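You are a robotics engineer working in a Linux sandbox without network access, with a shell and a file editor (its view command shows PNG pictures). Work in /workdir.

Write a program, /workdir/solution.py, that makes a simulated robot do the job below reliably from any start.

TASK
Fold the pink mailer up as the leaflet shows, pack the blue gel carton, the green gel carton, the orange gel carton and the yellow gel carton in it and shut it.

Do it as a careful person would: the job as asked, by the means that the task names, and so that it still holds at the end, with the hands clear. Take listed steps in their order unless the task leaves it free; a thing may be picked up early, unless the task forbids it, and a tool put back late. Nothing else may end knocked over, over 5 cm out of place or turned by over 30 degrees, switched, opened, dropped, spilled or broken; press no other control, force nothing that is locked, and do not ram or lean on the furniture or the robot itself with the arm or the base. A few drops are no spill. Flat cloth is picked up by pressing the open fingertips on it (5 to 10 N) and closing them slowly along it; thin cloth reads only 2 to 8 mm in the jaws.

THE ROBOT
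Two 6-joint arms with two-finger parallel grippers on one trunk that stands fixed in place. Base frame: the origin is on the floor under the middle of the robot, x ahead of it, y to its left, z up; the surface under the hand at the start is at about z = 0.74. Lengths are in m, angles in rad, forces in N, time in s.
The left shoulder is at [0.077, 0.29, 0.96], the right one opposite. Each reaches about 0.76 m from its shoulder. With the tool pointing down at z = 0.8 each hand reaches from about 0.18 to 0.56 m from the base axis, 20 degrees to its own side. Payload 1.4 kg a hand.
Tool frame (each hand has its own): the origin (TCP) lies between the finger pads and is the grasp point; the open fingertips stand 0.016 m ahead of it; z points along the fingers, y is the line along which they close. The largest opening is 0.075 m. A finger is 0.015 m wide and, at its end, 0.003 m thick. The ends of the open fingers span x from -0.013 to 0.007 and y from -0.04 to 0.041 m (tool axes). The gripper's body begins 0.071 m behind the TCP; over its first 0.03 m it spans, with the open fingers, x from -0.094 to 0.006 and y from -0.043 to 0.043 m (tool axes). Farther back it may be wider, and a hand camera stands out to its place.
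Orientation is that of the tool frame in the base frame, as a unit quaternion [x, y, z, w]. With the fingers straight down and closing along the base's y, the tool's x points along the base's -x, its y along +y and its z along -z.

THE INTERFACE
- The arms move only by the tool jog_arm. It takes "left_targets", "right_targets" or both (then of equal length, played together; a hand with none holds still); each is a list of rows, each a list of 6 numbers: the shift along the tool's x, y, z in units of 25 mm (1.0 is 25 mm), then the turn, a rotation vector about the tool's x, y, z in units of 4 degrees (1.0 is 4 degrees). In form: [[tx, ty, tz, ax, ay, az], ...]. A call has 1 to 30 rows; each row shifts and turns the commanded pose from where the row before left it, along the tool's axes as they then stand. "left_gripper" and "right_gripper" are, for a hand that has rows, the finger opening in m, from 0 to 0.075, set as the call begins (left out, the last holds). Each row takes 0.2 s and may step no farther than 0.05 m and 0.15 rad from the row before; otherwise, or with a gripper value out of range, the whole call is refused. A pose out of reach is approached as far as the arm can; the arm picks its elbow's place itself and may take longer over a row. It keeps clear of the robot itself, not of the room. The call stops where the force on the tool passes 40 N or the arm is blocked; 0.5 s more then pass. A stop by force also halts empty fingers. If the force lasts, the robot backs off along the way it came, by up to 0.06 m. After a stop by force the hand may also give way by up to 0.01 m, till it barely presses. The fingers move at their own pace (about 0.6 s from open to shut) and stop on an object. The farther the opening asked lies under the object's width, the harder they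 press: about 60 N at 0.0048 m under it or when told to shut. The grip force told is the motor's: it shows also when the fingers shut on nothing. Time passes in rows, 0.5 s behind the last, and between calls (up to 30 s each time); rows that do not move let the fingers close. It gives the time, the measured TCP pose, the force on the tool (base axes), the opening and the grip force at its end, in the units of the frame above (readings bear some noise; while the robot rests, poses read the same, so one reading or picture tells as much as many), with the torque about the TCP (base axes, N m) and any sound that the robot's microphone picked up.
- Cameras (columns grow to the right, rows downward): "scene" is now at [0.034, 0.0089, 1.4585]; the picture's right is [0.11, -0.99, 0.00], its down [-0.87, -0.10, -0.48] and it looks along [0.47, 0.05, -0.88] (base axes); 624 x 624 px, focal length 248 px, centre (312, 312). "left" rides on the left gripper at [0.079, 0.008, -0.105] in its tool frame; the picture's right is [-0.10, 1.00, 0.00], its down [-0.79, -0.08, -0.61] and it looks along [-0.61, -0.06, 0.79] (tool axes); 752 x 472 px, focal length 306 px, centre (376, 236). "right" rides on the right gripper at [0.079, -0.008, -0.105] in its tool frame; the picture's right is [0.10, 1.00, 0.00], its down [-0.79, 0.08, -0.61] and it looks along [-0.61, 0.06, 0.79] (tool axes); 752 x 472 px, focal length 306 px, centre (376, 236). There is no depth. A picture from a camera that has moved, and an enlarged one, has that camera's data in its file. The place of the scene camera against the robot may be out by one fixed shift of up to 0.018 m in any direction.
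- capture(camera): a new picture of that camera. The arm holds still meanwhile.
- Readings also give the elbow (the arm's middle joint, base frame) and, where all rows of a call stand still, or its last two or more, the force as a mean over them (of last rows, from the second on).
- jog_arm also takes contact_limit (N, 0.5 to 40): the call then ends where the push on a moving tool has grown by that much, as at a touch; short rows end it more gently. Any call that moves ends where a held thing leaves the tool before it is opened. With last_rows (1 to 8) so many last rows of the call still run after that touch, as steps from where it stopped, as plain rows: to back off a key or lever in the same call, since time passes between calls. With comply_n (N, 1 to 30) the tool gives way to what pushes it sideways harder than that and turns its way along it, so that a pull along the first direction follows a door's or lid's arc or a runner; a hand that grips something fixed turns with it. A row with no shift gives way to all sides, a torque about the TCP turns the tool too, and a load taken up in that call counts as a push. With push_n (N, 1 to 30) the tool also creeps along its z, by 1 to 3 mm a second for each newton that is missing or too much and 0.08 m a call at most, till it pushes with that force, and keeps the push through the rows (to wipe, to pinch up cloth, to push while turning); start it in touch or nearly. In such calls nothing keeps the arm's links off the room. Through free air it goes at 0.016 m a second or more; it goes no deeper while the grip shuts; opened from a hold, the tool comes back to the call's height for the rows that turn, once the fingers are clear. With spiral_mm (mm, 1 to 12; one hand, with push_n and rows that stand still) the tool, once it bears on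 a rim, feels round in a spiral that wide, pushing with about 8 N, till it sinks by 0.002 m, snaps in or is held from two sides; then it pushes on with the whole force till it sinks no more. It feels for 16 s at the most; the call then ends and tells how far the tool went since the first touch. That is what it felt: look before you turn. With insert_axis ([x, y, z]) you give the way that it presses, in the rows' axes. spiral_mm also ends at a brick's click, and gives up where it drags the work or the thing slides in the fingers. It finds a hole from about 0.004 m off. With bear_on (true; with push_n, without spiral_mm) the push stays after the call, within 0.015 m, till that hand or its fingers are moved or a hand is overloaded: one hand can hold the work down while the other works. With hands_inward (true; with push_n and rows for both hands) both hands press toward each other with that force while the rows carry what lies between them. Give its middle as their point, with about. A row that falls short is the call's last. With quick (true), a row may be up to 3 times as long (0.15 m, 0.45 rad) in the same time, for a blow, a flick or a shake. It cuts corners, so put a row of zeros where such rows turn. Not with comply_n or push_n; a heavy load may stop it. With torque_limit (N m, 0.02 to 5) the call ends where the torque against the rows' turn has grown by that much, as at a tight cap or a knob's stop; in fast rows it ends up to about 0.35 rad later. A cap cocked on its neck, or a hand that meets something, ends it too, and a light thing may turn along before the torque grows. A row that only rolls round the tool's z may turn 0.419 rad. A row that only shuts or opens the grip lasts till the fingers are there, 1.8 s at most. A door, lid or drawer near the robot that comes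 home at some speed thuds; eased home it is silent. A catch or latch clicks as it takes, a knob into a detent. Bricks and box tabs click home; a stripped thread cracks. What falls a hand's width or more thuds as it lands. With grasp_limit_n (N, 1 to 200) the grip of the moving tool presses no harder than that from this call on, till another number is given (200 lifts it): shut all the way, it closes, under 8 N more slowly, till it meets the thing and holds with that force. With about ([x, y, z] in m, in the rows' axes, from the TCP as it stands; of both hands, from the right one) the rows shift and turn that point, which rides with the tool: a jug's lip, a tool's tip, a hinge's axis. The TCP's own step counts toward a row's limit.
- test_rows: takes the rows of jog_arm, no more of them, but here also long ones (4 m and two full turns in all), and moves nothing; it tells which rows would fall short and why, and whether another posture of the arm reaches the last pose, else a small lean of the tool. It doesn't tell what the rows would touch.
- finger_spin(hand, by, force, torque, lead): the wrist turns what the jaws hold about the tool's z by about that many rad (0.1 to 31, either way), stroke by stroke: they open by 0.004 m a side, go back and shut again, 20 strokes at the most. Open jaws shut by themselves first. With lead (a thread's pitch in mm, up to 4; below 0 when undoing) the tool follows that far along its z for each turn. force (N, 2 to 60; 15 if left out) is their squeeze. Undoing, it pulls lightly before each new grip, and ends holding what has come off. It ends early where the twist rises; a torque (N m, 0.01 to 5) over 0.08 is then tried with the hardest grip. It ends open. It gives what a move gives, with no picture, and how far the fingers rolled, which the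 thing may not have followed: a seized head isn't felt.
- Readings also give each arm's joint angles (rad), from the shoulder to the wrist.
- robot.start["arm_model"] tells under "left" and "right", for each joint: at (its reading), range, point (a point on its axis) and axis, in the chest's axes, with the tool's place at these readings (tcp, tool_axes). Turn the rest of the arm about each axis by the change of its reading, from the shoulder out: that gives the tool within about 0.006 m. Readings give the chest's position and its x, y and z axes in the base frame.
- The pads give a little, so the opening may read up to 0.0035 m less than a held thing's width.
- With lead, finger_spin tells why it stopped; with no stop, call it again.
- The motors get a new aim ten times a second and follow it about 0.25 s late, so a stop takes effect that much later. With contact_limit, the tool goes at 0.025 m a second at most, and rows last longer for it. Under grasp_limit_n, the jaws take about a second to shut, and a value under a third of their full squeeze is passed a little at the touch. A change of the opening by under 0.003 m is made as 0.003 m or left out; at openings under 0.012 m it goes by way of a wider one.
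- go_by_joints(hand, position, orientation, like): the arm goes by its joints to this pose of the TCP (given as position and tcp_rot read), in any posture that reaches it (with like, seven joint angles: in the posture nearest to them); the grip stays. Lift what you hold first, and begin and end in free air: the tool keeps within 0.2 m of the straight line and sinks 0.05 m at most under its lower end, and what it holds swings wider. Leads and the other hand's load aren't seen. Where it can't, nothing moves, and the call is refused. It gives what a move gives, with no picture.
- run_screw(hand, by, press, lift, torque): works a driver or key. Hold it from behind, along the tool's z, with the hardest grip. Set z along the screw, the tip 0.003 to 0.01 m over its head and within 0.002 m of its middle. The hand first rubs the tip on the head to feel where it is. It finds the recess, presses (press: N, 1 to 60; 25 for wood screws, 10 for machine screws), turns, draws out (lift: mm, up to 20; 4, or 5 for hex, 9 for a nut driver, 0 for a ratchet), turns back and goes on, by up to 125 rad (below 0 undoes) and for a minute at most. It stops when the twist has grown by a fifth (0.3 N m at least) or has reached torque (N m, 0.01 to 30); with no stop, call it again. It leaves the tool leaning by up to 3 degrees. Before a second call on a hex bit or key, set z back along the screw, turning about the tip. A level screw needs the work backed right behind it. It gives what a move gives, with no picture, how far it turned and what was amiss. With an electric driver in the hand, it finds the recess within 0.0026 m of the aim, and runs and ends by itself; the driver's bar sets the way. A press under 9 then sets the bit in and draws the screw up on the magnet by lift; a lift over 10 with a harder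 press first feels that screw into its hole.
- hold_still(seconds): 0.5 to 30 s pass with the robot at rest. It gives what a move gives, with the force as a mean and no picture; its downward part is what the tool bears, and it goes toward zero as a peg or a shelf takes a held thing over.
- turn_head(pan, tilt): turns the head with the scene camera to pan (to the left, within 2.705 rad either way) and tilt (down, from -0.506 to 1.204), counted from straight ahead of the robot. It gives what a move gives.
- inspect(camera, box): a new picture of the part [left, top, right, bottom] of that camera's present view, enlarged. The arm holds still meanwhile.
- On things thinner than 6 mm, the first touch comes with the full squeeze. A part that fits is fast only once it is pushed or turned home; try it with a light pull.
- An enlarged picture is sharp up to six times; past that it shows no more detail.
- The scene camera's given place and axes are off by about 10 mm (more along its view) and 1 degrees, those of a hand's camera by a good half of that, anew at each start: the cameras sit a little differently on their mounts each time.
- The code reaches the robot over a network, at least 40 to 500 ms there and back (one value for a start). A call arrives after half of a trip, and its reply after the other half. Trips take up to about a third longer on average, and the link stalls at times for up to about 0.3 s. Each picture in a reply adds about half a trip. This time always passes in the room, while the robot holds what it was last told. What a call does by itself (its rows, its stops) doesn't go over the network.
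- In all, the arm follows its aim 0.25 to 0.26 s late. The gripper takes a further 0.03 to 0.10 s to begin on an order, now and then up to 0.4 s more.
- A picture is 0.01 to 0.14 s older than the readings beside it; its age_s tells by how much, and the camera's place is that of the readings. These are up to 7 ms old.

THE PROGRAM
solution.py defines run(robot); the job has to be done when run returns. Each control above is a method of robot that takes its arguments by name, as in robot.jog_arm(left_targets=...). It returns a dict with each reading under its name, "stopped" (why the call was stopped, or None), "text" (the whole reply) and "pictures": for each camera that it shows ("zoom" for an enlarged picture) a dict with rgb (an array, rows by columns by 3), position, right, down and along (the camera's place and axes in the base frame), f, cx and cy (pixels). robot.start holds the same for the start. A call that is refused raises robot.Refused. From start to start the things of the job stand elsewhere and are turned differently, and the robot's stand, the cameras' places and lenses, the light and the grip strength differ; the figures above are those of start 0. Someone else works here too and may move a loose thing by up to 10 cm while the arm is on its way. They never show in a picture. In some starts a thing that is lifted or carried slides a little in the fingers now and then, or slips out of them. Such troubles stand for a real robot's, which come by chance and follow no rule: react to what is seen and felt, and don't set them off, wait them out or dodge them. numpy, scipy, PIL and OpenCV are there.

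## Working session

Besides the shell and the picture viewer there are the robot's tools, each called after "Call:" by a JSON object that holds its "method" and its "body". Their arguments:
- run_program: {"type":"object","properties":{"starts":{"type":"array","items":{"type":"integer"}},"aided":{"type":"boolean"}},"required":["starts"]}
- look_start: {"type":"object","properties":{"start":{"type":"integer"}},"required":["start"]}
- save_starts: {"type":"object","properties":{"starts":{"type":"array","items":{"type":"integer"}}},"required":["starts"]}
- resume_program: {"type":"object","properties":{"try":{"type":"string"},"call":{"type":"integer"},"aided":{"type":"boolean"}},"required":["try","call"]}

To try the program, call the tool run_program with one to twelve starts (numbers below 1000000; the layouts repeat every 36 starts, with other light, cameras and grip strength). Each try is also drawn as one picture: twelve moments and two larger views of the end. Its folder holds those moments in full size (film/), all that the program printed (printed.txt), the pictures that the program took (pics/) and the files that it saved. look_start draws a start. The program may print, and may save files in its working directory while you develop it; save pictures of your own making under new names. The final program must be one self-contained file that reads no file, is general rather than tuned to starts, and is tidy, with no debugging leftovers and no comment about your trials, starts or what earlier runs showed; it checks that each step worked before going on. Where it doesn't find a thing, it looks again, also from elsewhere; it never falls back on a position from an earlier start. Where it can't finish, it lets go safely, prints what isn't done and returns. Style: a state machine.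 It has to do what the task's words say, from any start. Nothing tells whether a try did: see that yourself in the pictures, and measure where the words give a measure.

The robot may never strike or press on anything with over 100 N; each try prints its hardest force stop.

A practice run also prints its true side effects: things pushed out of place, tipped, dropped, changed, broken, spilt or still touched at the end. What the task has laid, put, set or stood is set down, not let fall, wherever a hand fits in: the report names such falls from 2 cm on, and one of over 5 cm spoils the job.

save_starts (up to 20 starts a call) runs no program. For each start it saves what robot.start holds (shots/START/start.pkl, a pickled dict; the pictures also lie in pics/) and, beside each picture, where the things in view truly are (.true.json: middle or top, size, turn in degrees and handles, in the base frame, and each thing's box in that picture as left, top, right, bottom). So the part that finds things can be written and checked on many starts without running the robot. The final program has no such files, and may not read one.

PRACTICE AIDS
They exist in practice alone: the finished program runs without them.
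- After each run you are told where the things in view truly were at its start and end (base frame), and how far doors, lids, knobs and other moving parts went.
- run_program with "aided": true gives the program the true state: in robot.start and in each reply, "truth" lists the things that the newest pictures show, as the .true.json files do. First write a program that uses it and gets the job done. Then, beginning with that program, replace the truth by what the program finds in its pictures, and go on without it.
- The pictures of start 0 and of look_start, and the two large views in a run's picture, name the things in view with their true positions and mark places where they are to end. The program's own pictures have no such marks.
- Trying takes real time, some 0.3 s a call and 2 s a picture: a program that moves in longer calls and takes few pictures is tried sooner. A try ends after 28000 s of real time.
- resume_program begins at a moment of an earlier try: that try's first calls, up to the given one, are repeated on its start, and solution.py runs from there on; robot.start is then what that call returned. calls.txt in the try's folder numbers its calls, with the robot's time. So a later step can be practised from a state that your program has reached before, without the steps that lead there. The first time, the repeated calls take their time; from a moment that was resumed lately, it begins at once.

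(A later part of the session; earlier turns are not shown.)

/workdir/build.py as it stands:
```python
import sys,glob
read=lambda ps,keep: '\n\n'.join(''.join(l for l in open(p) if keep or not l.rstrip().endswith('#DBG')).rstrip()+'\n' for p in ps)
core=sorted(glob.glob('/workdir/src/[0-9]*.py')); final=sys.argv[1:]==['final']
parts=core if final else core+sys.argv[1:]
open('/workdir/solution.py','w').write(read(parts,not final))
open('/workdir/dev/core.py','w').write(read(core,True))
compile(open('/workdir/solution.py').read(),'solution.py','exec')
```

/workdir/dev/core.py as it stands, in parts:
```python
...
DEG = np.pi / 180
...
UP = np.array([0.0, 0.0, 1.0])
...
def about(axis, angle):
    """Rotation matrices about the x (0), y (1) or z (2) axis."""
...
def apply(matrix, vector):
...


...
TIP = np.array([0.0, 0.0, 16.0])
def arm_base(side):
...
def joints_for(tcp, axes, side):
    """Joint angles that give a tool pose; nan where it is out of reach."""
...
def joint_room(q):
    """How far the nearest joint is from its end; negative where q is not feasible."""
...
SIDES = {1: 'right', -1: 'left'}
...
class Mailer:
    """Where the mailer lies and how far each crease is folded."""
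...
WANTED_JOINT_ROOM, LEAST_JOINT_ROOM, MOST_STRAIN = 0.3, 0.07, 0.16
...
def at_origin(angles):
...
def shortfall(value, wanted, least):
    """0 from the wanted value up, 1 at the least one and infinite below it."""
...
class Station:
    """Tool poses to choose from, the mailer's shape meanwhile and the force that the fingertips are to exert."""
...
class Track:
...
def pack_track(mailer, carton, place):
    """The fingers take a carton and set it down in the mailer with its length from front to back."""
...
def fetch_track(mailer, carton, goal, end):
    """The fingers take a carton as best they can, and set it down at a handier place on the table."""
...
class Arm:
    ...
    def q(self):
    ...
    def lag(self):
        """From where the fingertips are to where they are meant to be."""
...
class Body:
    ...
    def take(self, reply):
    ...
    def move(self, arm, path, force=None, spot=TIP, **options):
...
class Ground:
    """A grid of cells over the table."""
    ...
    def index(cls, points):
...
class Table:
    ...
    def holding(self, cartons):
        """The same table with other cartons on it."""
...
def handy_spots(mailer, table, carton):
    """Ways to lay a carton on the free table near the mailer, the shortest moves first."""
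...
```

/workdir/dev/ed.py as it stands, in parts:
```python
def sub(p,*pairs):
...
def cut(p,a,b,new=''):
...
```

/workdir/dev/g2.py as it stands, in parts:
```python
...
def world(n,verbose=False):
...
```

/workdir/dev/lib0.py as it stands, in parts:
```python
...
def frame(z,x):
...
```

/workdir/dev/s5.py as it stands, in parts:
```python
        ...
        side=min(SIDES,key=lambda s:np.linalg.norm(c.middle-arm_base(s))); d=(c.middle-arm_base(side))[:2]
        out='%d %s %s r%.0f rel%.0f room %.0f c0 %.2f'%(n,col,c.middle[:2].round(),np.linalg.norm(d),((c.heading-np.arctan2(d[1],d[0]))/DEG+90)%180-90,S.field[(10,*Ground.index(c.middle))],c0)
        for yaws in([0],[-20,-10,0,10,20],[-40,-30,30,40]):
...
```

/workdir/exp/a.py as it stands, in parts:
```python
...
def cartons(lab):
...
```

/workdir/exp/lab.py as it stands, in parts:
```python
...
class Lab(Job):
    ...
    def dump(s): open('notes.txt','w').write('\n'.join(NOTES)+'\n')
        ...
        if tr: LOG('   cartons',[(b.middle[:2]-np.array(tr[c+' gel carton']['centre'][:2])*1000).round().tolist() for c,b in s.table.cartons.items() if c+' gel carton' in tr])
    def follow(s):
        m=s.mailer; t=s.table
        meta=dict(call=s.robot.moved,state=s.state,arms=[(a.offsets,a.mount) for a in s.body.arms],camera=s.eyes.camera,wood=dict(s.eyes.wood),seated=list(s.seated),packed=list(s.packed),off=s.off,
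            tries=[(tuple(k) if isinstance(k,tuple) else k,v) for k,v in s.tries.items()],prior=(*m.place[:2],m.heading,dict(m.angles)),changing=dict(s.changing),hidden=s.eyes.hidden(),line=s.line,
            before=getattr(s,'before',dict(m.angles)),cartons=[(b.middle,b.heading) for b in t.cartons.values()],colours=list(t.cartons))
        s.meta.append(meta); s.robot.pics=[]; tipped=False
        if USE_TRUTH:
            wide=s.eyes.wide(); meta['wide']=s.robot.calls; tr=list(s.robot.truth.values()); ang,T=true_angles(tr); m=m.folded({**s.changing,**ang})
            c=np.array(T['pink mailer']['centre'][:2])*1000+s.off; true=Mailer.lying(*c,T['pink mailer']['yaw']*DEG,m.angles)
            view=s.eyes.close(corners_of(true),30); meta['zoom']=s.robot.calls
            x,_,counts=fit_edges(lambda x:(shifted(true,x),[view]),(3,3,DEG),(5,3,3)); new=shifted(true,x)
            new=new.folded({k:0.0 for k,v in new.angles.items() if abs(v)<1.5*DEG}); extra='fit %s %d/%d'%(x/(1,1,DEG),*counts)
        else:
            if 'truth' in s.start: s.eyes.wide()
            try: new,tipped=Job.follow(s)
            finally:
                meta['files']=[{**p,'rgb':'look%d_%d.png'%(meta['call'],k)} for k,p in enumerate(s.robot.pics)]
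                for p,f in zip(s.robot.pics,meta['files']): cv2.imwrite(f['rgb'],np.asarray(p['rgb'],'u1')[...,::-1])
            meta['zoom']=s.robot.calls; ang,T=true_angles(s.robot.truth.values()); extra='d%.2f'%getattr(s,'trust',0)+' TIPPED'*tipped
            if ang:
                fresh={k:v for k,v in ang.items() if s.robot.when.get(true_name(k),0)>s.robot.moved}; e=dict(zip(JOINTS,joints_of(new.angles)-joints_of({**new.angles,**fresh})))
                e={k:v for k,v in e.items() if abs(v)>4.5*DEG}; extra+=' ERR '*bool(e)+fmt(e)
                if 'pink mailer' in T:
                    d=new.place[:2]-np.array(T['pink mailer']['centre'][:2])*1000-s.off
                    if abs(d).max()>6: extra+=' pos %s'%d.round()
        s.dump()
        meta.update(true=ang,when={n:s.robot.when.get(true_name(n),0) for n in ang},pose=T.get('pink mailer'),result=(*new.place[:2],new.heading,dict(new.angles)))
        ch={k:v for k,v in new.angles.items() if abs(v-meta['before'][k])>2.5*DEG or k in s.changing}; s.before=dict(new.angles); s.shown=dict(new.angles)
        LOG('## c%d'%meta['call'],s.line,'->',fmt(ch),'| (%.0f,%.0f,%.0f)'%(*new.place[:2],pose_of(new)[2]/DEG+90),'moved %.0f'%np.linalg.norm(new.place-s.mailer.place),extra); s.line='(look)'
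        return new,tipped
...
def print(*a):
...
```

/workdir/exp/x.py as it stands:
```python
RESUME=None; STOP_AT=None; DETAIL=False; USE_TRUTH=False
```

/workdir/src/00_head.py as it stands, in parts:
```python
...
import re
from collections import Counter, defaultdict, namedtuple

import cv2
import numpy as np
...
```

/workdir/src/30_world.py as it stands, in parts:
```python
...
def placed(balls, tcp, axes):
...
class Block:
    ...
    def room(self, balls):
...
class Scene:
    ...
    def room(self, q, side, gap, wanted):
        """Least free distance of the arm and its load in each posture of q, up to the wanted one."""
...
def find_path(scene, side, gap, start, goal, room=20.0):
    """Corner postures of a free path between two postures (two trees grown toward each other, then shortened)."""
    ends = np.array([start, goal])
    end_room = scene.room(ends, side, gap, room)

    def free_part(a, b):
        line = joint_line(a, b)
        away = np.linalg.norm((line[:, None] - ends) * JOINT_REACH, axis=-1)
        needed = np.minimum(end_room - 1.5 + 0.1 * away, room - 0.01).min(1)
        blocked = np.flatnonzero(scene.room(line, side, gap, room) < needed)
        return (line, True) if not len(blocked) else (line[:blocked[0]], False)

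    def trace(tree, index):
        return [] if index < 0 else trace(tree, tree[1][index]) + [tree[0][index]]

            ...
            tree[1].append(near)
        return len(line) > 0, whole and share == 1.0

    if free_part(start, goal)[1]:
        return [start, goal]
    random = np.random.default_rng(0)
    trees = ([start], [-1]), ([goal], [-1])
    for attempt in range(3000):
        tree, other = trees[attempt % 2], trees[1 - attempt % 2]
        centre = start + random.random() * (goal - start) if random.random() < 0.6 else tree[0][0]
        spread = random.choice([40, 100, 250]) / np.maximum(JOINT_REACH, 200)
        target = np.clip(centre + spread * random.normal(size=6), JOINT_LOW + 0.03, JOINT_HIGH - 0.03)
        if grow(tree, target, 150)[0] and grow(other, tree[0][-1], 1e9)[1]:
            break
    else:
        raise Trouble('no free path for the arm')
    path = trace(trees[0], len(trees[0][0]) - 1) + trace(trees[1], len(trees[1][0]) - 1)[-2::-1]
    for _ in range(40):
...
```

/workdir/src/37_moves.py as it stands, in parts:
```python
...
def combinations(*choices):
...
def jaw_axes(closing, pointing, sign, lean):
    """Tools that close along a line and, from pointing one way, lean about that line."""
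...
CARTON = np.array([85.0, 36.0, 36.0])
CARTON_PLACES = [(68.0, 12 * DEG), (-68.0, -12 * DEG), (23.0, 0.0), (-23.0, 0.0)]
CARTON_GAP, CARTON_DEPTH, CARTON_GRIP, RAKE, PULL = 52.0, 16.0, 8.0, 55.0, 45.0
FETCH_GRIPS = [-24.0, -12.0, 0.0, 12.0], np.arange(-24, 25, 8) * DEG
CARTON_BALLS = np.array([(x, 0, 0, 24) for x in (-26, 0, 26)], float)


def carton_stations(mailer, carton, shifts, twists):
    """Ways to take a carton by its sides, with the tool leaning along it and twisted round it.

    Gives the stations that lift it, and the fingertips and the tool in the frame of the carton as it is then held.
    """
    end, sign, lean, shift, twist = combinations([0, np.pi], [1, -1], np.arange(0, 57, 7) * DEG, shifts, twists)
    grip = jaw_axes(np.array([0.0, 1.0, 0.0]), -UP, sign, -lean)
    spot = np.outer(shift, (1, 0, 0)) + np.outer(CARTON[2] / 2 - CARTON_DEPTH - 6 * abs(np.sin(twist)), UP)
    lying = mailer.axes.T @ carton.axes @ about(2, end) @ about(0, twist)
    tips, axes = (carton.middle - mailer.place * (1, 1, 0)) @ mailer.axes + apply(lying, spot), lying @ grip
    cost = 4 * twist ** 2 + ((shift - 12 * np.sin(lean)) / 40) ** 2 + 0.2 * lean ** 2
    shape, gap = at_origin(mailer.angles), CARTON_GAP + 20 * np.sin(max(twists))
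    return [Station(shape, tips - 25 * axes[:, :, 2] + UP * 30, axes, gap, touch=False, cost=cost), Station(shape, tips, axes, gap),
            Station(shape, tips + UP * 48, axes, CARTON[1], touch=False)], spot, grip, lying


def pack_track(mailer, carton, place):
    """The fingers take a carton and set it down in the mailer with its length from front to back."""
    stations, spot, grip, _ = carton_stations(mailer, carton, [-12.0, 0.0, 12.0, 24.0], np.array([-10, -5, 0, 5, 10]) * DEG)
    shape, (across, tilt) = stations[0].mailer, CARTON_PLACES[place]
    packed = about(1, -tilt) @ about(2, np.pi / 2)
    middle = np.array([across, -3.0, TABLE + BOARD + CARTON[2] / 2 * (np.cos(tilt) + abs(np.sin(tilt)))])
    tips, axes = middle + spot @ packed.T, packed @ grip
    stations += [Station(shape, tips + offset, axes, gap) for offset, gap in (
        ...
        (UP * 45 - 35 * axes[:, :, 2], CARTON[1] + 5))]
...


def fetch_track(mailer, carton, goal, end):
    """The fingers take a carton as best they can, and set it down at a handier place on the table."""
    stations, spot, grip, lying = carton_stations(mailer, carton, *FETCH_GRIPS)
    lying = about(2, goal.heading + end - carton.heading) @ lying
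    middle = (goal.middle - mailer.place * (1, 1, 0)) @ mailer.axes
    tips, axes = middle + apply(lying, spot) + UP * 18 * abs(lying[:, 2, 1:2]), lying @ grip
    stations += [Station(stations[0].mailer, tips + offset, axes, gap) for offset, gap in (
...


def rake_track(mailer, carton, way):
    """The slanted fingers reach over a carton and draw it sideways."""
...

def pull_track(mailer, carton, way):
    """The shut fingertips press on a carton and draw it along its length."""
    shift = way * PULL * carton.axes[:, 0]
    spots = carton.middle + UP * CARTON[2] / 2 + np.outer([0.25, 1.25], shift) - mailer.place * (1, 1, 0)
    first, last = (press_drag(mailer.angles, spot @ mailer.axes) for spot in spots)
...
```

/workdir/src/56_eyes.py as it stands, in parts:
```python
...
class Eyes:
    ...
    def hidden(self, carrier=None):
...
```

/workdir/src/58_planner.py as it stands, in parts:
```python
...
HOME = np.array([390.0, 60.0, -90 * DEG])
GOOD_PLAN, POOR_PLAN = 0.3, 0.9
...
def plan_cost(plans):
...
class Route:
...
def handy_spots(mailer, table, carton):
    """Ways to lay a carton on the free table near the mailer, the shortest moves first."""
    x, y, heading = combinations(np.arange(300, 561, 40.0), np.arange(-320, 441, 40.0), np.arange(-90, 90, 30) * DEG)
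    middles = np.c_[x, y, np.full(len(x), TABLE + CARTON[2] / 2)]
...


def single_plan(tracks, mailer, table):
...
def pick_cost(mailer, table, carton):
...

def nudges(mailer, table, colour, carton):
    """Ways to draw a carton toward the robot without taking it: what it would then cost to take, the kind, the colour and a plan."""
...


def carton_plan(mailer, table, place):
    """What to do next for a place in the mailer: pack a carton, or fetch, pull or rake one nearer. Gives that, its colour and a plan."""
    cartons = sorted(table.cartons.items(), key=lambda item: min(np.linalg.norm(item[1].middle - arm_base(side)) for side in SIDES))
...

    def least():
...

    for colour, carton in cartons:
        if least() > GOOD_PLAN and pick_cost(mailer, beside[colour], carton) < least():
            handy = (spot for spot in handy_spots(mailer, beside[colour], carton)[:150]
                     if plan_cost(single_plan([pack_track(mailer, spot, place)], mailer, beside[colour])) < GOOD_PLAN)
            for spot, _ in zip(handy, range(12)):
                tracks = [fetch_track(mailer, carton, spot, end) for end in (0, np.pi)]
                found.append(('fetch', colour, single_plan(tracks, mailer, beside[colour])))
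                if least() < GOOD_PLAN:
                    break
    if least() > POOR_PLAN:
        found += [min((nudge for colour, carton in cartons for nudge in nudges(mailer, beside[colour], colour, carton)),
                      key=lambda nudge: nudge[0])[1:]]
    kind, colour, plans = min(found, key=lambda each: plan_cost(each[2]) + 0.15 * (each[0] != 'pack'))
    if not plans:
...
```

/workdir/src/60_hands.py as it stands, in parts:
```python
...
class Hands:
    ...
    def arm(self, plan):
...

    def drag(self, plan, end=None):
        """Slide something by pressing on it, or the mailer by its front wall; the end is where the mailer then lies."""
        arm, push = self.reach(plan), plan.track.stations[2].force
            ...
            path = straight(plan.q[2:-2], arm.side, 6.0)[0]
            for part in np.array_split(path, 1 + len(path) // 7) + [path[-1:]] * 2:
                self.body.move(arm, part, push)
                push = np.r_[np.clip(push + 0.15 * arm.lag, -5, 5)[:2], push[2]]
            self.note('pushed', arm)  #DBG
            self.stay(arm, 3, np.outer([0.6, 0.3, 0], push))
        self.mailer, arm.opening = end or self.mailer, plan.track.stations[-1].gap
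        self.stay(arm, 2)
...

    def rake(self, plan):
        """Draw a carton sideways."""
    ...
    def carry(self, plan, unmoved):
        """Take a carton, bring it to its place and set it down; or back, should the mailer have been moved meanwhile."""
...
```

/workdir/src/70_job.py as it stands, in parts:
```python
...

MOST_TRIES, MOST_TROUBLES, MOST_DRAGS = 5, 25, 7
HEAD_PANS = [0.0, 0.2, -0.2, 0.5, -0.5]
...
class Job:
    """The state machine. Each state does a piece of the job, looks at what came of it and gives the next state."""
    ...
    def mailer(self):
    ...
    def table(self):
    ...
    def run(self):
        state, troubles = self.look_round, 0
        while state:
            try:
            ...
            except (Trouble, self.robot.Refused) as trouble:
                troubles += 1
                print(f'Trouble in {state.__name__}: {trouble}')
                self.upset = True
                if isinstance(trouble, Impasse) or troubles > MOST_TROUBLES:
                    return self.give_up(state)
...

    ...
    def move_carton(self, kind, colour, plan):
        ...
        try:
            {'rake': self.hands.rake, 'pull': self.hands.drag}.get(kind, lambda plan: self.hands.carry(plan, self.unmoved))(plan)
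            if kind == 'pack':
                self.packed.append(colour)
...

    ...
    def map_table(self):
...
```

```bash
cd /workdir && export OMP_NUM_THREADS=1 && cat > /tmp/e.py <<'EOF'
import sys; sys.path.insert(0,'/workdir/dev')
from ed import *
sub('src/37_moves.py',
'''CARTON_GAP, CARTON_DEPTH, CARTON_GRIP, RAKE, PULL = 52.0, 16.0, 8.0, 55.0, 45.0
FETCH_GRIPS = [-24.0, -12.0, 0.0, 12.0], np.arange(-24, 25, 8) * DEG
''','''CARTON_GAP, CARTON_DEPTH, CARTON_GRIP, RAKE = 52.0, 16.0, 8.0, 55.0
PACK_GRIPS = np.arange(0, 57, 7) * DEG, [-12.0, 0.0, 12.0, 24.0], np.arange(-10, 11, 5) * DEG, [0.0]
FETCH_GRIPS = np.arange(0, 65, 8) * DEG, [-28.0, -16.0, -3.0, 12.0], np.arange(-24, 25, 8) * DEG, np.arange(-20, 21, 10) * DEG
''')
cut('src/37_moves.py','def carton_stations','def pack_track','''def carton_stations(mailer, carton, grips):
    """Ways to take a carton by its sides, with the tool leaning along it, twisted round it and turned aside from it.

    Gives the stations that lift it, the fingertips and the tool in the frame of the carton as it is then held, and that frame.
    """
    end, sign, lean, shift, twist, yaw = combinations([0, np.pi], [1, -1], *grips)
    grip = jaw_axes(np.array([0.0, 1.0, 0.0]), -UP, sign, -lean)
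    spot = np.outer(shift, (1, 0, 0)) + np.outer(CARTON[2] / 2 - CARTON_DEPTH - 6 * abs(np.sin(twist)), UP)
    lying = carton.axes @ about(2, end) @ about(0, twist)
    tips, axes = carton.middle + apply(lying, spot), about(2, yaw) @ lying @ grip
    cost = 4 * twist ** 2 + 2 * yaw ** 2 + ((shift - 12 * np.sin(lean)) / 55) ** 2 + 0.15 * lean ** 2
    ease = np.min([shortfall(joint_room(joints_for(tips - axes @ TIP, axes, side)), WANTED_JOINT_ROOM, LEAST_JOINT_ROOM) for side in SIDES], 0)
    ways = np.argsort(cost + 3 * ease)[:np.isfinite(ease).sum().clip(1, 700)]
    tips, axes = (tips[ways] - mailer.place * (1, 1, 0)) @ mailer.axes, mailer.axes.T @ axes[ways]
    shape, gap = at_origin(mailer.angles), CARTON_GAP + 24 * np.sin(twist.max())
    return [Station(shape, tips - 25 * axes[:, :, 2] + UP * 30, axes, gap, touch=False, cost=cost[ways]), Station(shape, tips, axes, gap),
            Station(shape, tips + UP * 48, axes, CARTON[1], touch=False)], spot[ways], grip[ways], mailer.axes.T @ lying[ways]


''')
sub('src/37_moves.py','carton_stations(mailer, carton, [-12.0, 0.0, 12.0, 24.0], np.array([-10, -5, 0, 5, 10]) * DEG)','carton_stations(mailer, carton, PACK_GRIPS)',
'carton_stations(mailer, carton, *FETCH_GRIPS)','carton_stations(mailer, carton, FETCH_GRIPS)')
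s=open('/workdir/src/37_moves.py').read(); i=s.index('\n\n\ndef pull_track'); open('/workdir/src/37_moves.py','w').write(s[:i]+'\n')
sub('src/58_planner.py','carton_stations(mailer, carton, *FETCH_GRIPS)','carton_stations(mailer, carton, FETCH_GRIPS)')
cut('src/58_planner.py','def nudges','def carton_plan','''def raking(mailer, table, colour, carton):
    """How to draw a carton toward the robot without taking it: what that and then taking it would cost, the kind, the colour and a plan."""
    track = rake_track(mailer, carton, np.sign(((HOME[0], 0, 0) - carton.middle) @ carton.axes[:, 1]))
    goal = track.facts['goal']
    plans = single_plan([track], mailer, table) if table.room(placed(CARTON_BALLS, goal.middle + UP * 15, goal.axes)).min() > -9 else None
    return plan_cost(plans) + min(pick_cost(mailer, table, goal), 2.0), 'rake', colour, plans


''')
sub('src/58_planner.py','or fetch, pull or rake one nearer','or fetch or rake one nearer',
'''    if least() > POOR_PLAN:
        found += [min((nudge for colour, carton in cartons for nudge in nudges(mailer, beside[colour], colour, carton)),
                      key=lambda nudge: nudge[0])[1:]]
''','''    if least() > 1.5 * POOR_PLAN:
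        found.append(min((raking(mailer, beside[colour], colour, carton) for colour, carton in cartons), key=lambda each: each[0])[1:])
''')
sub('src/70_job.py','''            {'rake': self.hands.rake, 'pull': self.hands.drag}.get(kind, lambda plan: self.hands.carry(plan, self.unmoved))(plan)
''','''            if kind == 'rake':
                self.hands.rake(plan)
            else:
                self.hands.carry(plan, self.unmoved)
''',
'''        state, troubles = self.look_round, 0
''','''        state, troubles = self.look_round, Counter()
''','troubles += 1','troubles[str(trouble)] += 1',
'or troubles > MOST_TROUBLES:','or troubles[str(trouble)] > MOST_REPEATS or sum(troubles.values()) > MOST_TROUBLES:',
'MOST_TRIES, MOST_TROUBLES, MOST_DRAGS = 5, 25, 7','MOST_TRIES, MOST_REPEATS, MOST_TROUBLES, MOST_DRAGS = 5, 8, 25, 7')
sub('src/60_hands.py','''    def drag(self, plan, end=None):
        """Slide something by pressing on it, or the mailer by its front wall; the end is where the mailer then lies."""''',
'''    def drag(self, plan, end):
        """Slide the mailer by pressing on it, or by its front wall; the end is where it then lies."""''',
'''            for part in np.array_split(path, 1 + len(path) // 7) + [path[-1:]] * 2:
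                self.body.move(arm, part, push)
''','''            for part in np.array_split(path, 1 + len(path) // 7) + [path[-1:]] * 6:
                if (arm.aim == path[-1]).all() and np.linalg.norm(arm.lag[:2]) < 2.5:
                    break
                self.body.move(arm, part, push)
''','end or self.mailer, plan','end, plan')
sub('src/30_world.py','''    """Corner postures of a free path between two postures (two trees grown toward each other, then shortened)."""
    ends = np.array([start, goal])
''','''    """Corner postures of a free path between two postures (two trees grown toward each other, then shortened).

    From its cramped ends the path has to gain room; the longer the search lasts, the later it may begin with that.
    """
    ends, slack = np.array([start, goal]), 0.0
''','needed = np.minimum(end_room - 1.5 + 0.1 * away, room - 0.01).min(1)','needed = np.minimum(end_room - 1.5 - slack / 100 + 0.1 * np.maximum(away - slack, 0), room - 0.01).min(1)',
'''        tree, other = trees[attempt % 2], trees[1 - attempt % 2]
''','''        tree, other, slack = trees[attempt % 2], trees[1 - attempt % 2], attempt // 500 * 60.0
''')
sub('exp/lab.py','''    def follow(s):
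        m=s.mailer''','''    def map_table(s):
        Job.map_table(s); s.maps=getattr(s,'maps',0)+1; p=[p for p in s.robot.pics if p['f']<300][-1]
        cv2.imwrite('map%d.png'%s.maps,np.asarray(p['rgb'],'u1')[...,::-1]); m=s.mailer
        pickle.dump(dict(pic={**p,'rgb':'map%d.png'%s.maps},camera=s.eyes.camera,hidden=s.eyes.hidden(),wood=s.eyes.wood['scene'],mailer=(*m.place[:2],m.heading),cartons={c:(b.middle,b.heading) for c,b in s.table.cartons.items()}),open('map%d.pkl'%s.maps,'wb'))
    def follow(s):
        m=s.mailer''')
EOF
python3 /tmp/e.py && python3 build.py exp/lab.py exp/x.py && cat src/56_eyes.py | head -60 && (timeout 550 python3 dev/s3.py "[4,20,25,27,19,33,21,22,28]" 2>&1 | tail -20)
```

```text
# ---------------------------------------------------------------- the cameras and their calibration

CALIBRATION_SPREAD = np.r_[[2 * DEG] * 6, [6.0] * 3, [0.6 * DEG] * 3]
ARM_NOISE = np.repeat([0.7, 0.2 * DEG], 3)
FAR_REACHES, NEAR_REACHES = (30, 20, 12, 8, 5, 3, 3), (12, 8, 5, 3, 3)


class Shot(namedtuple('Shot', 'arm reading picture camera hidden')):
    """A picture by a hand's camera."""

    def view(self):
        """The picture as seen from where that camera is now known to have been."""
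        return View(self.picture, self.camera, self.hidden).seen_from(*self.arm.camera(self.arm.true(self.reading)))


class Eyes:
    """Takes pictures, and knows where the cameras truly are and how they show the wood."""

    def __init__(self, body):
        self.body, self.robot, self.camera, self.last, self.wood = body, body.robot, None, None, {}
        for arm in body.arms:
            tcp, axes = tool_pose(arm.reading, arm.side)
            place, camera_axes = camera_of(self.robot.start['pictures'][arm.name])
            arm.mount = (place - tcp) @ axes, axes.T @ camera_axes

    def hidden(self, carrier=None):
        balls = [arm.balls() + (0, 0, 0, 10) for arm in self.body.arms if arm is not carrier]
        balls += [placed(arm.load, *arm.pose) + (0, 0, 0, 6) for arm in self.body.arms if arm.load is not None]
        if carrier:
            balls.append(placed(hand_balls(carrier.gap, FINE_FINGER) + (0, 0, 0, 5), *carrier.pose))
        return np.vstack(balls)

    def aim_head(self, pan):
        self.body.take(self.robot.turn_head(pan=pan, tilt=1.0))
        self.body.wait(1)
        self.camera = None

    def wide(self):
        picture = self.robot.capture(camera='scene')['pictures']['scene']
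        self.camera = self.camera or camera_of(picture)
        self.last = View(picture, self.camera, self.hidden())
        return self.last

    def close(self, points, margin):
        """An enlarged picture of some points and what lies within a margin round them."""
        wide = self.last.seen_from(*self.camera)
        pixels = wide.pixels(np.reshape(points, (-1, 1, 3)) + margin * np.vstack([np.eye(2, 3), -np.eye(2, 3)])).reshape(-1, 2)
        full = min(wide.open.shape)
        size = int(np.clip(np.ptp(pixels, axis=0).max(), full / 6, full))
        left, top = np.clip((pixels.min(0) + pixels.max(0) - size) / 2, 0, full - size).astype(int).tolist()
        picture = self.robot.inspect(camera='scene', box=[left, top, left + size, top + size])['pictures']['zoom']
        return View(picture, self.camera, self.hidden())

    def hand(self, arm):
        self.body.wait(0.5)
        picture = self.robot.capture(camera=arm.name)['pictures'][arm.name]
        return Shot(arm, arm.reading, picture, arm.camera(arm.q), self.hidden(arm))


def survey_postures(scene, arm, points, count):
4 febL0.1(380,280) pabL0.0 fegR0.1(420,-160) pagL0.0 feoR0.1(420,-160) paoL0.0 FAIL [[768.0, -122.0]] close 0.0 cpu 6
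20 paoL0.1 feyL0.0(500,-160) payR0.0 fegL0.1(380,280) pagL0.0 febL0.3(380,320) pabL0.0 close 0.0 cpu 11
25 >(360,40,0)0.5 payR0.0 feoR0.1(380,240) paoL0.0 fegL0.2(380,240) pagL0.0 FAIL [[746.0, 43.0]] close 0.0 cpu 18
27 pagL0.0 paoL0.0 febR0.2(420,-160) pabR0.0 feyL0.1(380,280) payL0.0 close 0.0 cpu 1
19 paoL0.2 feyL0.1(380,280) payL0.0 fegR0.1(380,280) pagL0.0 febR0.3(420,-160) pabL0.0 close 0.0 cpu 1
33 pabL0.1 pagL0.1 feyL0.1(380,280) payL0.0 feoR0.2(380,280) paoL0.0 close 0.0 cpu 2
21 >(360,60,10)0.4 pabR0.0 pagR0.1 feoL0.0(380,280) paoL0.0 feyL0.1(380,280) payL0.0 close 0.0 cpu 11
22 pabR0.3 fegR0.1(420,-160) pagL0.0 feoR0.1(420,-160) paoL0.0 feyR0.3(460,-160) payR0.0 close 0.0 cpu 2
28 pabR0.0 pagR0.0 paoR0.0 payR0.0 close inf cpu 0
```

```bash
cd /workdir && export OMP_NUM_THREADS=1 && cat > dev/s8.py <<'EOF'
from s3 import *
for n,mp in ((4,(380,60)),(25,(360,40))):
    v,m,cs,tray,S=world(n); m=Mailer.lying(*mp,-90*DEG,A)
    for col,c in S.cartons.items():
        T=S.holding({}); c0=pick_cost(m,T,c)
        side=min(SIDES,key=lambda s:np.linalg.norm(c.middle-arm_base(s))); d=(c.middle-arm_base(side))[:2]
        st=carton_stations(m,c,FETCH_GRIPS)[0]
        print('%d %s %s r%.0f rel%.0f room %.0f c0 %.2f'%(n,col,c.middle[:2].round(),np.linalg.norm(d),((c.heading-np.arctan2(d[1],d[0]))/DEG+90)%180-90,S.field[(10,*Ground.index(c.middle))],c0),len(st[0].cost),[np.isfinite(s.cost).sum() for s in st])
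        if c0>.3:
            for k in range(3): print('   ',k,plan_cost(single_plan([Track([st[k]])],m,T)))
        sp=handy_spots(m,T,c); print('   spots',len(sp),[round(plan_cost(single_plan([pack_track(m,s,3)],m,T)),1) for s in sp[:150:10]])
        print('   fetch',[round(plan_cost(single_plan([fetch_track(m,c,s,e) for e in(0,np.pi)],m,T)),1) for s in sp[:150:10]])
EOF
python3 dev/s8.py
```

```text
4 blue [656.  55.] r644 rel57 room 171 c0 0.13 533 [np.int64(218), np.int64(303), np.int64(333)]
   spots 269 [np.float64(0.0), np.float64(0.0), np.float64(0.0), inf, np.float64(0.0), np.float64(0.0), np.float64(0.0), np.float64(0.0), np.float64(0.0), np.float64(0.0), np.float64(0.0), np.float64(0.0), np.float64(0.0), np.float64(0.1), np.float64(0.0)]
   fetch [np.float64(0.1), np.float64(0.1), np.float64(0.1), inf, np.float64(0.1), np.float64(0.2), np.float64(0.1), np.float64(0.1), np.float64(0.2), np.float64(0.1), np.float64(0.1), np.float64(0.1), np.float64(0.1), inf, np.float64(0.1)]
4 green [693.  -4.] r699 rel5 room 166 c0 0.14 340 [np.int64(283), np.int64(203), np.int64(324)]
   spots 269 [np.float64(0.0), inf, np.float64(0.0), np.float64(0.0), np.float64(0.0), np.float64(0.0), inf, np.float64(0.0), np.float64(0.0), np.float64(0.0), inf, np.float64(0.0), np.float64(0.0), inf, np.float64(0.0)]
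   fetch [inf, inf, inf, np.float64(0.1), inf, np.float64(0.1), inf, inf, np.float64(0.1), inf, inf, inf, np.float64(0.1), inf, inf]
4 orange [731. -63.] r712 rel14 room 177 c0 0.17 240 [np.int64(240), np.int64(120), np.int64(240)]
   spots 269 [np.float64(0.0), np.float64(0.0), np.float64(0.0), np.float64(0.0), np.float64(0.0), np.float64(0.2), inf, np.float64(0.0), np.float64(0.0), inf, np.float64(0.0), np.float64(0.0), np.float64(0.0), np.float64(0.0), np.float64(0.0)]
   fetch [np.float64(0.1), np.float64(0.1), np.float64(0.1), np.float64(0.1), np.float64(0.1), inf, inf, inf, np.float64(0.1), inf, inf, inf, np.float64(0.1), np.float64(0.1), inf]
4 yellow [ 768. -122.] r730 rel15 room 158 c0 0.29 138 [np.int64(138), np.int64(47), np.int64(138)]
   spots 269 [np.float64(0.0), np.float64(0.0), inf, np.float64(0.0), inf, np.float64(0.0), np.float64(0.0), np.float64(0.0), np.float64(0.0), np.float64(0.0), inf, np.float64(0.0), np.float64(0.0), np.float64(0.0), np.float64(0.0)]
   fetch [inf, inf, inf, inf, inf, inf, inf, inf, inf, inf, inf, inf, inf, inf, inf]
25 blue [746.  43.] r733 rel-16 room 138 c0 0.30 125 [np.int64(125), np.int64(43), np.int64(125)]
    0 0.24998034686802395
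    1 0.23113517463207245
    2 0.0
   spots 112 [np.float64(0.0), np.float64(0.0), np.float64(0.0), np.float64(0.0), np.float64(0.0), np.float64(0.0), np.float64(0.0), np.float64(0.0), np.float64(0.0), inf, inf, np.float64(0.0)]
   fetch [inf, inf, inf, inf, inf, inf, inf, inf, inf, inf, inf, inf]
25 green [701. -11.] r703 rel-66 room 193 c0 0.28 234 [np.int64(233), np.int64(117), np.int64(234)]
   spots 112 [np.float64(0.0), np.float64(0.0), np.float64(0.0), np.float64(0.0), np.float64(0.0), np.float64(0.0), inf, np.float64(0.0), inf, inf, np.float64(0.0), np.float64(0.0)]
   fetch [inf, np.float64(0.1), np.float64(0.1), inf, inf, np.float64(0.1), inf, np.float64(0.5), inf, inf, np.float64(0.1), inf]
25 orange [657. -66.] r641 rel-60 room 252 c0 0.11 519 [np.int64(374), np.int64(358), np.int64(468)]
   spots 112 [np.float64(0.0), np.float64(0.0), inf, np.float64(0.0), np.float64(0.0), inf, inf, np.float64(0.0), np.float64(0.0), np.float64(0.0), np.float64(0.0), np.float64(0.0)]
   fetch [np.float64(0.1), np.float64(0.1), inf, np.float64(0.1), inf, inf, inf, inf, np.float64(0.1), inf, np.float64(0.1), inf]
25 yellow [ 612. -120.] r581 rel-61 room 228 c0 0.04 700 [np.int64(310), np.int64(441), np.int64(418)]
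   spots 112 [np.float64(0.0), np.float64(0.0), np.float64(0.0), np.float64(0.0), np.float64(0.0), np.float64(0.0), inf, np.float64(0.0), np.float64(0.0), np.float64(0.0), inf, np.float64(0.0)]
   fetch [np.float64(0.2), np.float64(0.2), np.float64(0.2), np.float64(0.2), np.float64(0.0), np.float64(0.3), inf, inf, np.float64(0.2), np.float64(0.3), inf, np.float64(0.2)]
```

```bash
cd /workdir && export OMP_NUM_THREADS=1 && cat > /tmp/e.py <<'EOF'
import sys; sys.path.insert(0,'/workdir/dev')
from ed import *
sub('src/58_planner.py','''        if least() > GOOD_PLAN and pick_cost(mailer, beside[colour], carton) < least():
            handy = (spot for spot in handy_spots(mailer, beside[colour], carton)[:150]
                     if plan_cost(single_plan([pack_track(mailer, spot, place)], mailer, beside[colour])) < GOOD_PLAN)
            for spot, _ in zip(handy, range(12)):
                tracks = [fetch_track(mailer, carton, spot, end) for end in (0, np.pi)]
                found.append(('fetch', colour, single_plan(tracks, mailer, beside[colour])))
                if least() < GOOD_PLAN:
                    break
''','''        for plans in fetches(mailer, beside[colour], carton, place) if least() > GOOD_PLAN else ():
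            found.append(('fetch', colour, plans))
            if least() < GOOD_PLAN:
                break
''','''def raking(''','''def fetches(mailer, table, carton, place):
    """Plans to lay a carton where it can be packed from; or, if there is none, where it is at least easier to take."""
    def fetch(spot):
        return single_plan([fetch_track(mailer, carton, spot, end) for end in (0, np.pi)], mailer, table)

    cost, possible = pick_cost(mailer, table, carton), False
    spots = handy_spots(mailer, table, carton) if cost < np.inf else []
    handy = (spot for spot in spots[:150] if plan_cost(single_plan([pack_track(mailer, spot, place)], mailer, table)) < GOOD_PLAN)
    for plans in filter(None, map(fetch, islice(handy, 12))):
        possible = True
        yield plans
    spots = sorted(spots, key=lambda spot: np.linalg.norm(spot.middle - carton.middle))[:150] if not possible else []
    yield from filter(None, map(fetch, islice((spot for spot in spots if pick_cost(mailer, table, spot) < cost - 0.08), 30)))


def raking(''','np.arange(300, 561, 40.0)','np.arange(300, 621, 40.0)')
sub('src/00_head.py','from collections import Counter, defaultdict, namedtuple\n','from collections import Counter, defaultdict, namedtuple\nfrom itertools import islice\n')
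EOF
python3 /tmp/e.py && python3 build.py exp/lab.py exp/x.py && (timeout 570 python3 dev/s3.py "range(0,36,2)" > /tmp/p0.txt 2>&1 & timeout 570 python3 dev/s3.py "range(1,36,2)" > /tmp/p1.txt 2>&1; wait; cat /tmp/p0.txt /tmp/p1.txt | sort -n)
```

```text
0 pabR0.0 pagR0.0 paoR0.0 payR0.3 close 0.0 cpu 1
1 pabR0.0 >(360,80,0)0.1 pagR0.0 payL0.1 paoR0.1 close 0.0 cpu 2
2 pabR0.0 pagR0.0 paoR0.0 payR0.0 close 0.0 cpu 0
3 pabR0.0 pagR0.0 paoR0.0 feyR0.1(380,-160) payR0.0 close 0.0 cpu 0
4 febL0.1(380,280) pabL0.0 fegR0.1(420,-160) pagL0.0 feoR0.1(420,-160) paoL0.0 FAIL [[768.0, -122.0]] close 0.0 cpu 8
5 >(360,80,-10)0.1 pabR0.0 pagR0.0 paoR0.0 payR0.1 close 0.0 cpu 4
6 payR0.0 paoR0.0 pagR0.0 pabR0.0 close 0.0 cpu 1
7 pabR0.0 pagR0.0 paoR0.0 feyR0.1(380,-320) payR0.0 close 0.0 cpu 1
8 pabR0.0 pagR0.0 payR0.0 paoR0.0 close 0.0 cpu 1
9 pagL0.0 pabL0.0 feyR0.1(620,-160) payR0.0 feoL0.0(380,280) paoL0.0 close 0.1 cpu 2
10 >(360,60,0)0.3 payR0.0 feoR0.0(420,-160) paoL0.0 fegL0.1(380,280) pagL0.0 febL0.1(380,280) pabL0.0 close 0.0 cpu 9
11 pabR0.0 >(360,100,0)0.1 pagR0.0 paoR0.0 payL0.1 close 0.0 cpu 3
12 pabR0.0 >(360,60,0)0.3 pagR0.0 feoL0.1(380,-160) paoL0.0 feyL0.0(380,-160) payL0.0 close 0.0 cpu 8
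13 pabR0.0 pagR0.0 paoR0.0 feyR0.1(380,280) payL0.0 close 0.0 cpu 1
14 paoL0.1 pagL0.0 febR0.1(420,-160) pabL0.0 feyL0.1(380,280) payL0.0 close 0.0 cpu 1
15 pagR0.0 paoR0.0 payR0.0 pabR0.2 close 0.0 cpu 0
16 pabR0.0 payR0.0 pagR0.0 paoR0.0 close 0.0 cpu 1
17 payR0.0 paoR0.0 fegR0.3(420,-160) pagL0.0 febL0.3(380,280) pabL0.0 close 0.0 cpu 1
18 pabR0.1 payL0.1 pagR0.1 feoR0.1(380,280) paoL0.0 close 0.0 cpu 1
19 paoL0.2 feyL0.1(380,280) payL0.0 fegR0.1(380,280) pagL0.0 febR0.3(420,-160) pabL0.0 close 0.0 cpu 1
20 paoL0.1 feyL0.0(500,-160) payR0.0 fegL0.1(380,280) pagL0.0 febL0.3(380,320) pabL0.0 close 0.0 cpu 10
21 >(360,60,10)0.4 pabR0.0 pagR0.1 feoL0.0(380,280) paoL0.0 feyL0.1(380,280) payL0.0 close 0.0 cpu 11
22 pabR0.3 fegR0.1(420,-160) pagL0.0 feoR0.1(420,-160) paoL0.0 feyR0.3(460,-160) payR0.0 close 0.0 cpu 2
23 >(380,140,0)0.0 payR0.0 paoR0.0 pagR0.0 pabR0.0 close inf cpu 2
24 pagL0.1 >(360,80,-10)0.1 pabL0.1 payR0.0 paoR0.0 close 0.0 cpu 4
25 >(360,40,0)0.5 payR0.0 feoR0.1(380,240) paoL0.0 fegL0.2(380,240) pagL0.0 FAIL [[746.0, 43.0]] close 0.0 cpu 20
26 paoL0.1 febL0.1(380,280) pabL0.0 pagR0.3 feyL0.1(380,280) payL0.0 close 0.0 cpu 1
27 pagL0.0 paoL0.0 febR0.2(420,-160) pabR0.0 feyL0.1(380,280) payL0.0 close 0.0 cpu 1
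28 pabR0.0 pagR0.0 paoR0.0 payR0.0 close inf cpu 0
29 paoR0.0 pagR0.0 feyR0.0(460,-200) payR0.0 febR0.1(460,-200) pabR0.0 close 0.0 cpu 1
30 payR0.0 paoR0.0 pagR0.0 febR0.1(380,280) pabL0.0 close 0.0 cpu 1
31 pabR0.0 payR0.0 paoR0.0 pagR0.0 close 0.0 cpu 1
32 pagL0.1 paoL0.2 febR0.0(380,-160) pabR0.0 feyL0.1(380,-160) payL0.0 close 0.0 cpu 1
33 pabL0.1 pagL0.1 feyL0.1(380,280) payL0.0 feoR0.2(380,280) paoL0.0 close 0.0 cpu 2
34 payR0.1 fegL0.2(380,280) pagL0.0 febL0.3(380,280) pabL0.0 feoR0.5(380,280) paoL0.0 close 0.0 cpu 5
35 payR0.0 paoR0.0 pagR0.0 pabR0.1 close 0.0 cpu 0
```

```bash
cd /workdir && export OMP_NUM_THREADS=1 && cat > dev/s8.py <<'EOF'
from s3 import *
for n,mp,col in ((4,(380,60),'yellow'),(25,(360,40),'blue')):
    v,m,cs,tray,S=world(n); m=Mailer.lying(*mp,-90*DEG,A)
    c=S.cartons[col]; T=S.holding({})
    st,spot,grip,ly=carton_stations(m,c,FETCH_GRIPS); p=single_plan([Track(st)],m,T)[0]; w=p.ways[0]
    print(n,c.heading/DEG,p.side,p.cost,spot[w],grip[w].round(2),p.q[1].round(2))
    sp=sorted(handy_spots(m,T,c),key=lambda s:np.linalg.norm(s.middle-c.middle))[:150]
    for s in sp[:40:2]:
        out='%s %.0f pick %.2f'%(s.middle[:2],s.heading/DEG,pick_cost(m,T,s))
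        for e in(0,np.pi):
            t=fetch_track(m,c,s,e); out+=' | '+str([int(np.isfinite(x.cost).sum()) for x in t.stations])+' %.1f'%plan_cost(single_plan([t],m,T))
        print(out)
EOF
python3 dev/s8.py
```

```text
4 -151.0 -1 0.2893697960652927 [-28.   0.   2.] [[-0.6  0.   0.8]
 [ 0.   1.  -0. ]
 [-0.8  0.  -0.6]] [ 0.2  1.4  0.7  0.1  0.3 -0.2]
[ 620. -120.] -60 pick 0.07 | [138, 47, 138, 138, 47, 18, 138] inf | [138, 47, 138, 104, 38, 15, 89] inf
[ 620. -160.] 30 pick 0.02 | [138, 47, 138, 138, 47, 18, 138] inf | [138, 47, 138, 138, 47, 18, 138] inf
[ 620. -160.] -60 pick 0.06 | [138, 47, 138, 138, 47, 18, 138] inf | [138, 47, 138, 102, 38, 15, 89] inf
[ 620. -160.] -90 pick 0.07 | [138, 47, 138, 138, 47, 18, 138] inf | [138, 47, 138, 138, 47, 18, 138] inf
[ 620. -200.] 30 pick 0.02 | [138, 47, 138, 138, 47, 18, 138] inf | [138, 47, 138, 138, 47, 18, 138] inf
[ 620. -200.] -60 pick 0.03 | [138, 47, 138, 138, 47, 18, 138] inf | [138, 47, 138, 125, 47, 18, 91] inf
[ 620. -200.] -90 pick 0.06 | [138, 47, 138, 138, 47, 18, 138] inf | [138, 47, 138, 138, 47, 18, 138] inf
[ 580. -120.] -30 pick 0.03 | [138, 47, 138, 138, 47, 18, 138] inf | [138, 47, 138, 0, 0, 0, 0] inf
[ 580. -120.] 60 pick 0.01 | [138, 47, 138, 138, 47, 18, 138] inf | [138, 47, 138, 138, 47, 18, 138] inf
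[ 580. -120.] -90 pick 0.02 | [138, 47, 138, 138, 47, 18, 138] inf | [138, 47, 138, 135, 44, 18, 135] inf
[ 620. -240.] 30 pick 0.02 | [138, 47, 138, 138, 47, 18, 138] inf | [138, 47, 138, 138, 47, 18, 138] inf
[ 620. -240.] 60 pick 0.02 | [138, 47, 138, 138, 47, 18, 138] inf | [138, 47, 138, 138, 47, 18, 138] inf
[ 620. -240.] -90 pick 0.05 | [138, 47, 138, 138, 47, 18, 138] inf | [138, 47, 138, 138, 47, 18, 138] inf
[ 580. -160.] -30 pick 0.01 | [138, 47, 138, 138, 47, 18, 138] inf | [138, 47, 138, 6, 0, 0, 0] inf
[ 580. -160.] -60 pick 0.03 | [138, 47, 138, 138, 47, 18, 138] inf | [138, 47, 138, 49, 24, 15, 39] inf
[ 580. -160.] -90 pick 0.02 | [138, 47, 138, 138, 47, 18, 138] inf | [138, 47, 138, 135, 44, 18, 135] inf
[580. -80.] -30 pick 0.12 | [138, 47, 138, 138, 47, 18, 138] inf | [138, 47, 138, 0, 0, 0, 0] inf
[580. -80.] 60 pick 0.02 | [138, 47, 138, 138, 47, 18, 138] inf | [138, 47, 138, 138, 47, 18, 138] inf
[ 580. -200.] 0 pick 0.01 | [138, 47, 138, 138, 47, 18, 138] inf | [138, 47, 138, 138, 47, 18, 138] inf
[ 580. -200.] -30 pick 0.01 | [138, 47, 138, 138, 47, 18, 138] inf | [138, 47, 138, 116, 35, 9, 90] inf
25 143.0 1 0.3038039415289924 [-28.   0.   2.] [[-0.6  0.   0.8]
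 [ 0.   1.  -0. ]
 [-0.8  0.  -0.6]] [-0.3  1.3  0.8  0.1 -0.1  0.1]
[620.  80.] 60 pick 0.13 | [125, 43, 125, 125, 43, 17, 125] inf | [125, 43, 125, 110, 40, 14, 98] inf
[620. 120.] -30 pick 0.02 | [125, 43, 125, 125, 43, 17, 125] inf | [125, 43, 125, 66, 18, 3, 74] inf
[580.  40.] 30 pick 0.14 | [125, 43, 125, 125, 43, 17, 125] inf | [125, 43, 125, 0, 0, 0, 0] inf
[580.  80.] 0 pick 0.37 | [125, 43, 125, 125, 43, 17, 125] inf | [125, 43, 125, 0, 0, 0, 0] inf
[580.  80.] 30 pick 0.16 | [125, 43, 125, 125, 43, 17, 125] inf | [125, 43, 125, 0, 0, 0, 0] inf
[580.  80.] 60 pick 0.07 | [125, 43, 125, 125, 43, 17, 125] inf | [125, 43, 125, 71, 31, 14, 72] inf
[580. 120.] 0 pick 0.12 | [125, 43, 125, 125, 43, 17, 125] inf | [125, 43, 125, 0, 0, 0, 0] inf
[580. 120.] -30 pick 0.01 | [125, 43, 125, 125, 43, 17, 125] inf | [125, 43, 125, 49, 14, 3, 38] inf
[580. 120.] -60 pick 0.01 | [125, 43, 125, 125, 43, 17, 125] inf | [125, 43, 125, 120, 43, 17, 111] inf
[580. 160.] -30 pick 0.01 | [125, 43, 125, 125, 43, 17, 125] inf | [125, 43, 125, 96, 38, 12, 74] inf
[540.  40.] 0 pick inf | [125, 43, 125, 125, 43, 17, 125] inf | [125, 43, 125, 0, 0, 0, 0] inf
[540.  40.] 30 pick inf | [125, 43, 125, 125, 43, 17, 125] inf | [125, 43, 125, 0, 0, 0, 0] inf
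[540.  40.] -60 pick 0.03 | [125, 43, 125, 125, 43, 17, 125] inf | [125, 43, 125, 21, 6, 3, 18] inf
[540.  80.] 0 pick inf | [125, 43, 125, 125, 43, 17, 125] inf | [125, 43, 125, 0, 0, 0, 0] inf
[540.  80.] 30 pick inf | [125, 43, 125, 125, 43, 17, 125] inf | [125, 43, 125, 0, 0, 0, 0] inf
[540.  80.] 60 pick 0.05 | [125, 43, 125, 125, 43, 17, 125] inf | [125, 43, 125, 6, 5, 5, 15] inf
[540.   0.] 30 pick 0.14 | [125, 43, 125, 125, 43, 17, 125] inf | [125, 43, 125, 0, 0, 0, 0] inf
[540.   0.] -90 pick 0.03 | [125, 43, 125, 113, 40, 14, 117] inf | [125, 43, 125, 69, 21, 3, 69] inf
[540. 120.] 30 pick 0.54 | [125, 43, 125, 125, 43, 17, 125] inf | [125, 43, 125, 0, 0, 0, 0] inf
[540. 120.] 60 pick 0.03 | [125, 43, 125, 125, 43, 17, 125] inf | [125, 43, 125, 3, 2, 2, 0] inf
```

```bash
cd /workdir && export OMP_NUM_THREADS=1 && cat > /tmp/e.py <<'EOF'
import sys; sys.path.insert(0,'/workdir/dev')
from ed import *
sub('src/37_moves.py','''and set it down at a handier place on the table."""''','''and set it down at a handier place, its far end first if they lean much."""''',
'''    lying = about(2, goal.heading + end - carton.heading) @ lying
''','''    lying = about(2, goal.heading + end - carton.heading) @ lying @ about(1, np.maximum(np.arcsin(grip[:, 0, 2]) - 44 * DEG, 0) / 2)
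''','''apply(lying, spot) + UP * 18 * abs(lying[:, 2, 1:2]), lying @ grip''','''apply(lying, spot) + np.outer(abs(lying[:, 2]) @ CARTON - CARTON[2], UP / 2), lying @ grip''')
EOF
python3 /tmp/e.py && python3 build.py exp/lab.py exp/x.py && python3 dev/s3.py "[4,25,34,9]"; (timeout 500 python3 dev/s1.py "[3,12,17,19,22,6]" > /tmp/p0.txt 2>&1 & timeout 500 python3 dev/s1.py "[25,28,30,32,33,7]" > /tmp/p1.txt 2>&1; wait; cat /tmp/p0.txt /tmp/p1.txt | sort -n)
```

```text
4 febL0.1(380,280) pabL0.0 fegR0.1(420,-160) pagL0.0 feoR0.1(420,-160) paoL0.0 feyR0.1(420,-160) payL0.0 close 0.0 cpu 5
25 >(360,40,0)0.5 payR0.0 feoR0.2(380,240) paoL0.0 fegL0.2(380,240) pagL0.0 febL0.2(380,240) pabL0.0 close 0.0 cpu 18
34 payR0.1 fegL0.2(380,280) pagL0.0 febL0.2(380,280) pabL0.0 feoR0.5(380,280) paoL0.0 close 0.0 cpu 6
9 pagL0.0 pabL0.0 feyR0.1(620,-160) payR0.0 feoL0.0(380,280) paoL0.0 close 0.1 cpu 2
3 (390,106,13) ~(379,79,20) pF fF pEl rBl fBl pSr >(400,60,0) pSl Er El Er El >(400,120,-10) Lr Cr R1r >(400,60,0) Ll Cl R2l T Wr Wl cpu 43
6 (337,169,13) ~(418,9,44) ~(312,103,64) ~(310,147,72) ~(309,120,77) ~(344,136,86) ~(390,115,97) pF[0.4] fF pEr[0.5] >(335,83,88) NODRAG to [300. 200. -10.] cpu 57
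7 (402,-69,19) pF[0.4] fF pEr >(360,60,-10) rBr fBr pSl >(380,60,0) pSr Er El Er El Lr Cr R1r Ll Cl R2l T Wr Wl cpu 45
12 (347,83,31) ~(356,136,40) pF fF >(340,140,20) pEl rBl fBl pSr >(400,60,0) pSl El Er Er El >(400,140,-10) Lr Cr R1r >(400,60,0) Ll Cl R2l T Wr Wl cpu 30
17 (324,141,13) ~(400,141,28) pF fF pEl >(320,100,20) rBl fBl pSr >(380,60,0) pSl El Er El Er >(440,140,-20) Lr Cr R1r >(400,60,0) Ll Cl R2l T Wr Wl cpu 58
19 (305,147,55) >(280,220,50) NODRAG to [300. 220. 100.] cpu 4
22 (347,98,21) ~(360,120,20) pF fF pEl >(300,80,10) rBl >(380,60,0) fBr pSl >(400,60,0) pSr Er El El Er Lr Cr R1r Ll Cl R2l T Wr Wl cpu 52
25 (364,73,18) pF[0.4] fF pEl rBl fBl pSr >(380,60,0) pSl El Er El Er >(420,60,10) Lr Cr >(400,100,-10) R1r Ll Cl R2l >(400,60,0) T Wr Wl cpu 44
28 (330,154,19) ~(328,254,35) ~(415,161,40) ~(377,203,50) pF[0.4] fF pEl >(360,100,20) rBl fBl pSr >(400,60,0) pSl Er El El Er Lr Cr R1r Ll Cl R2l T Wr Wl cpu 51
30 (259,226,45) ~(366,178,69) ~(329,135,78) ~(368,165,89) pF[0.4] fF pEr[0.5] >(360,240,-10) rBr fBr pSl >(380,240,0) pSr Er Er El >(320,80,-20) El >(303,180,-3) Lr >(380,120,0) Cr R1r Ll Cl R2l T Wr Wl cpu 84
32 (306,103,32) ~(410,115,55) ~(329,211,75) ~(345,143,87) pF[0.4] >(363,169,81) fF >(359,168,72) NODRAG to [320. 140.  20.] cpu 37
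33 (334,172,16) ~(266,259,35) ~(300,242,43) ~(347,218,55) ~(321,147,69) ~(393,177,87) ~(402,182,90) pF fF >(360,180,70) NODRAG to [320. 180.  20.] cpu 58
```

```bash
cd /workdir && echo "RESUME=None; STOP_AT='bring_in'; DETAIL=False; USE_TRUTH=False" > exp/x.py && python3 build.py exp/lab.py exp/x.py && free -m | head -2
```

```text
               total        used        free      shared  buff/cache   available
Mem:            3984         358        3451          13         401        3625
```

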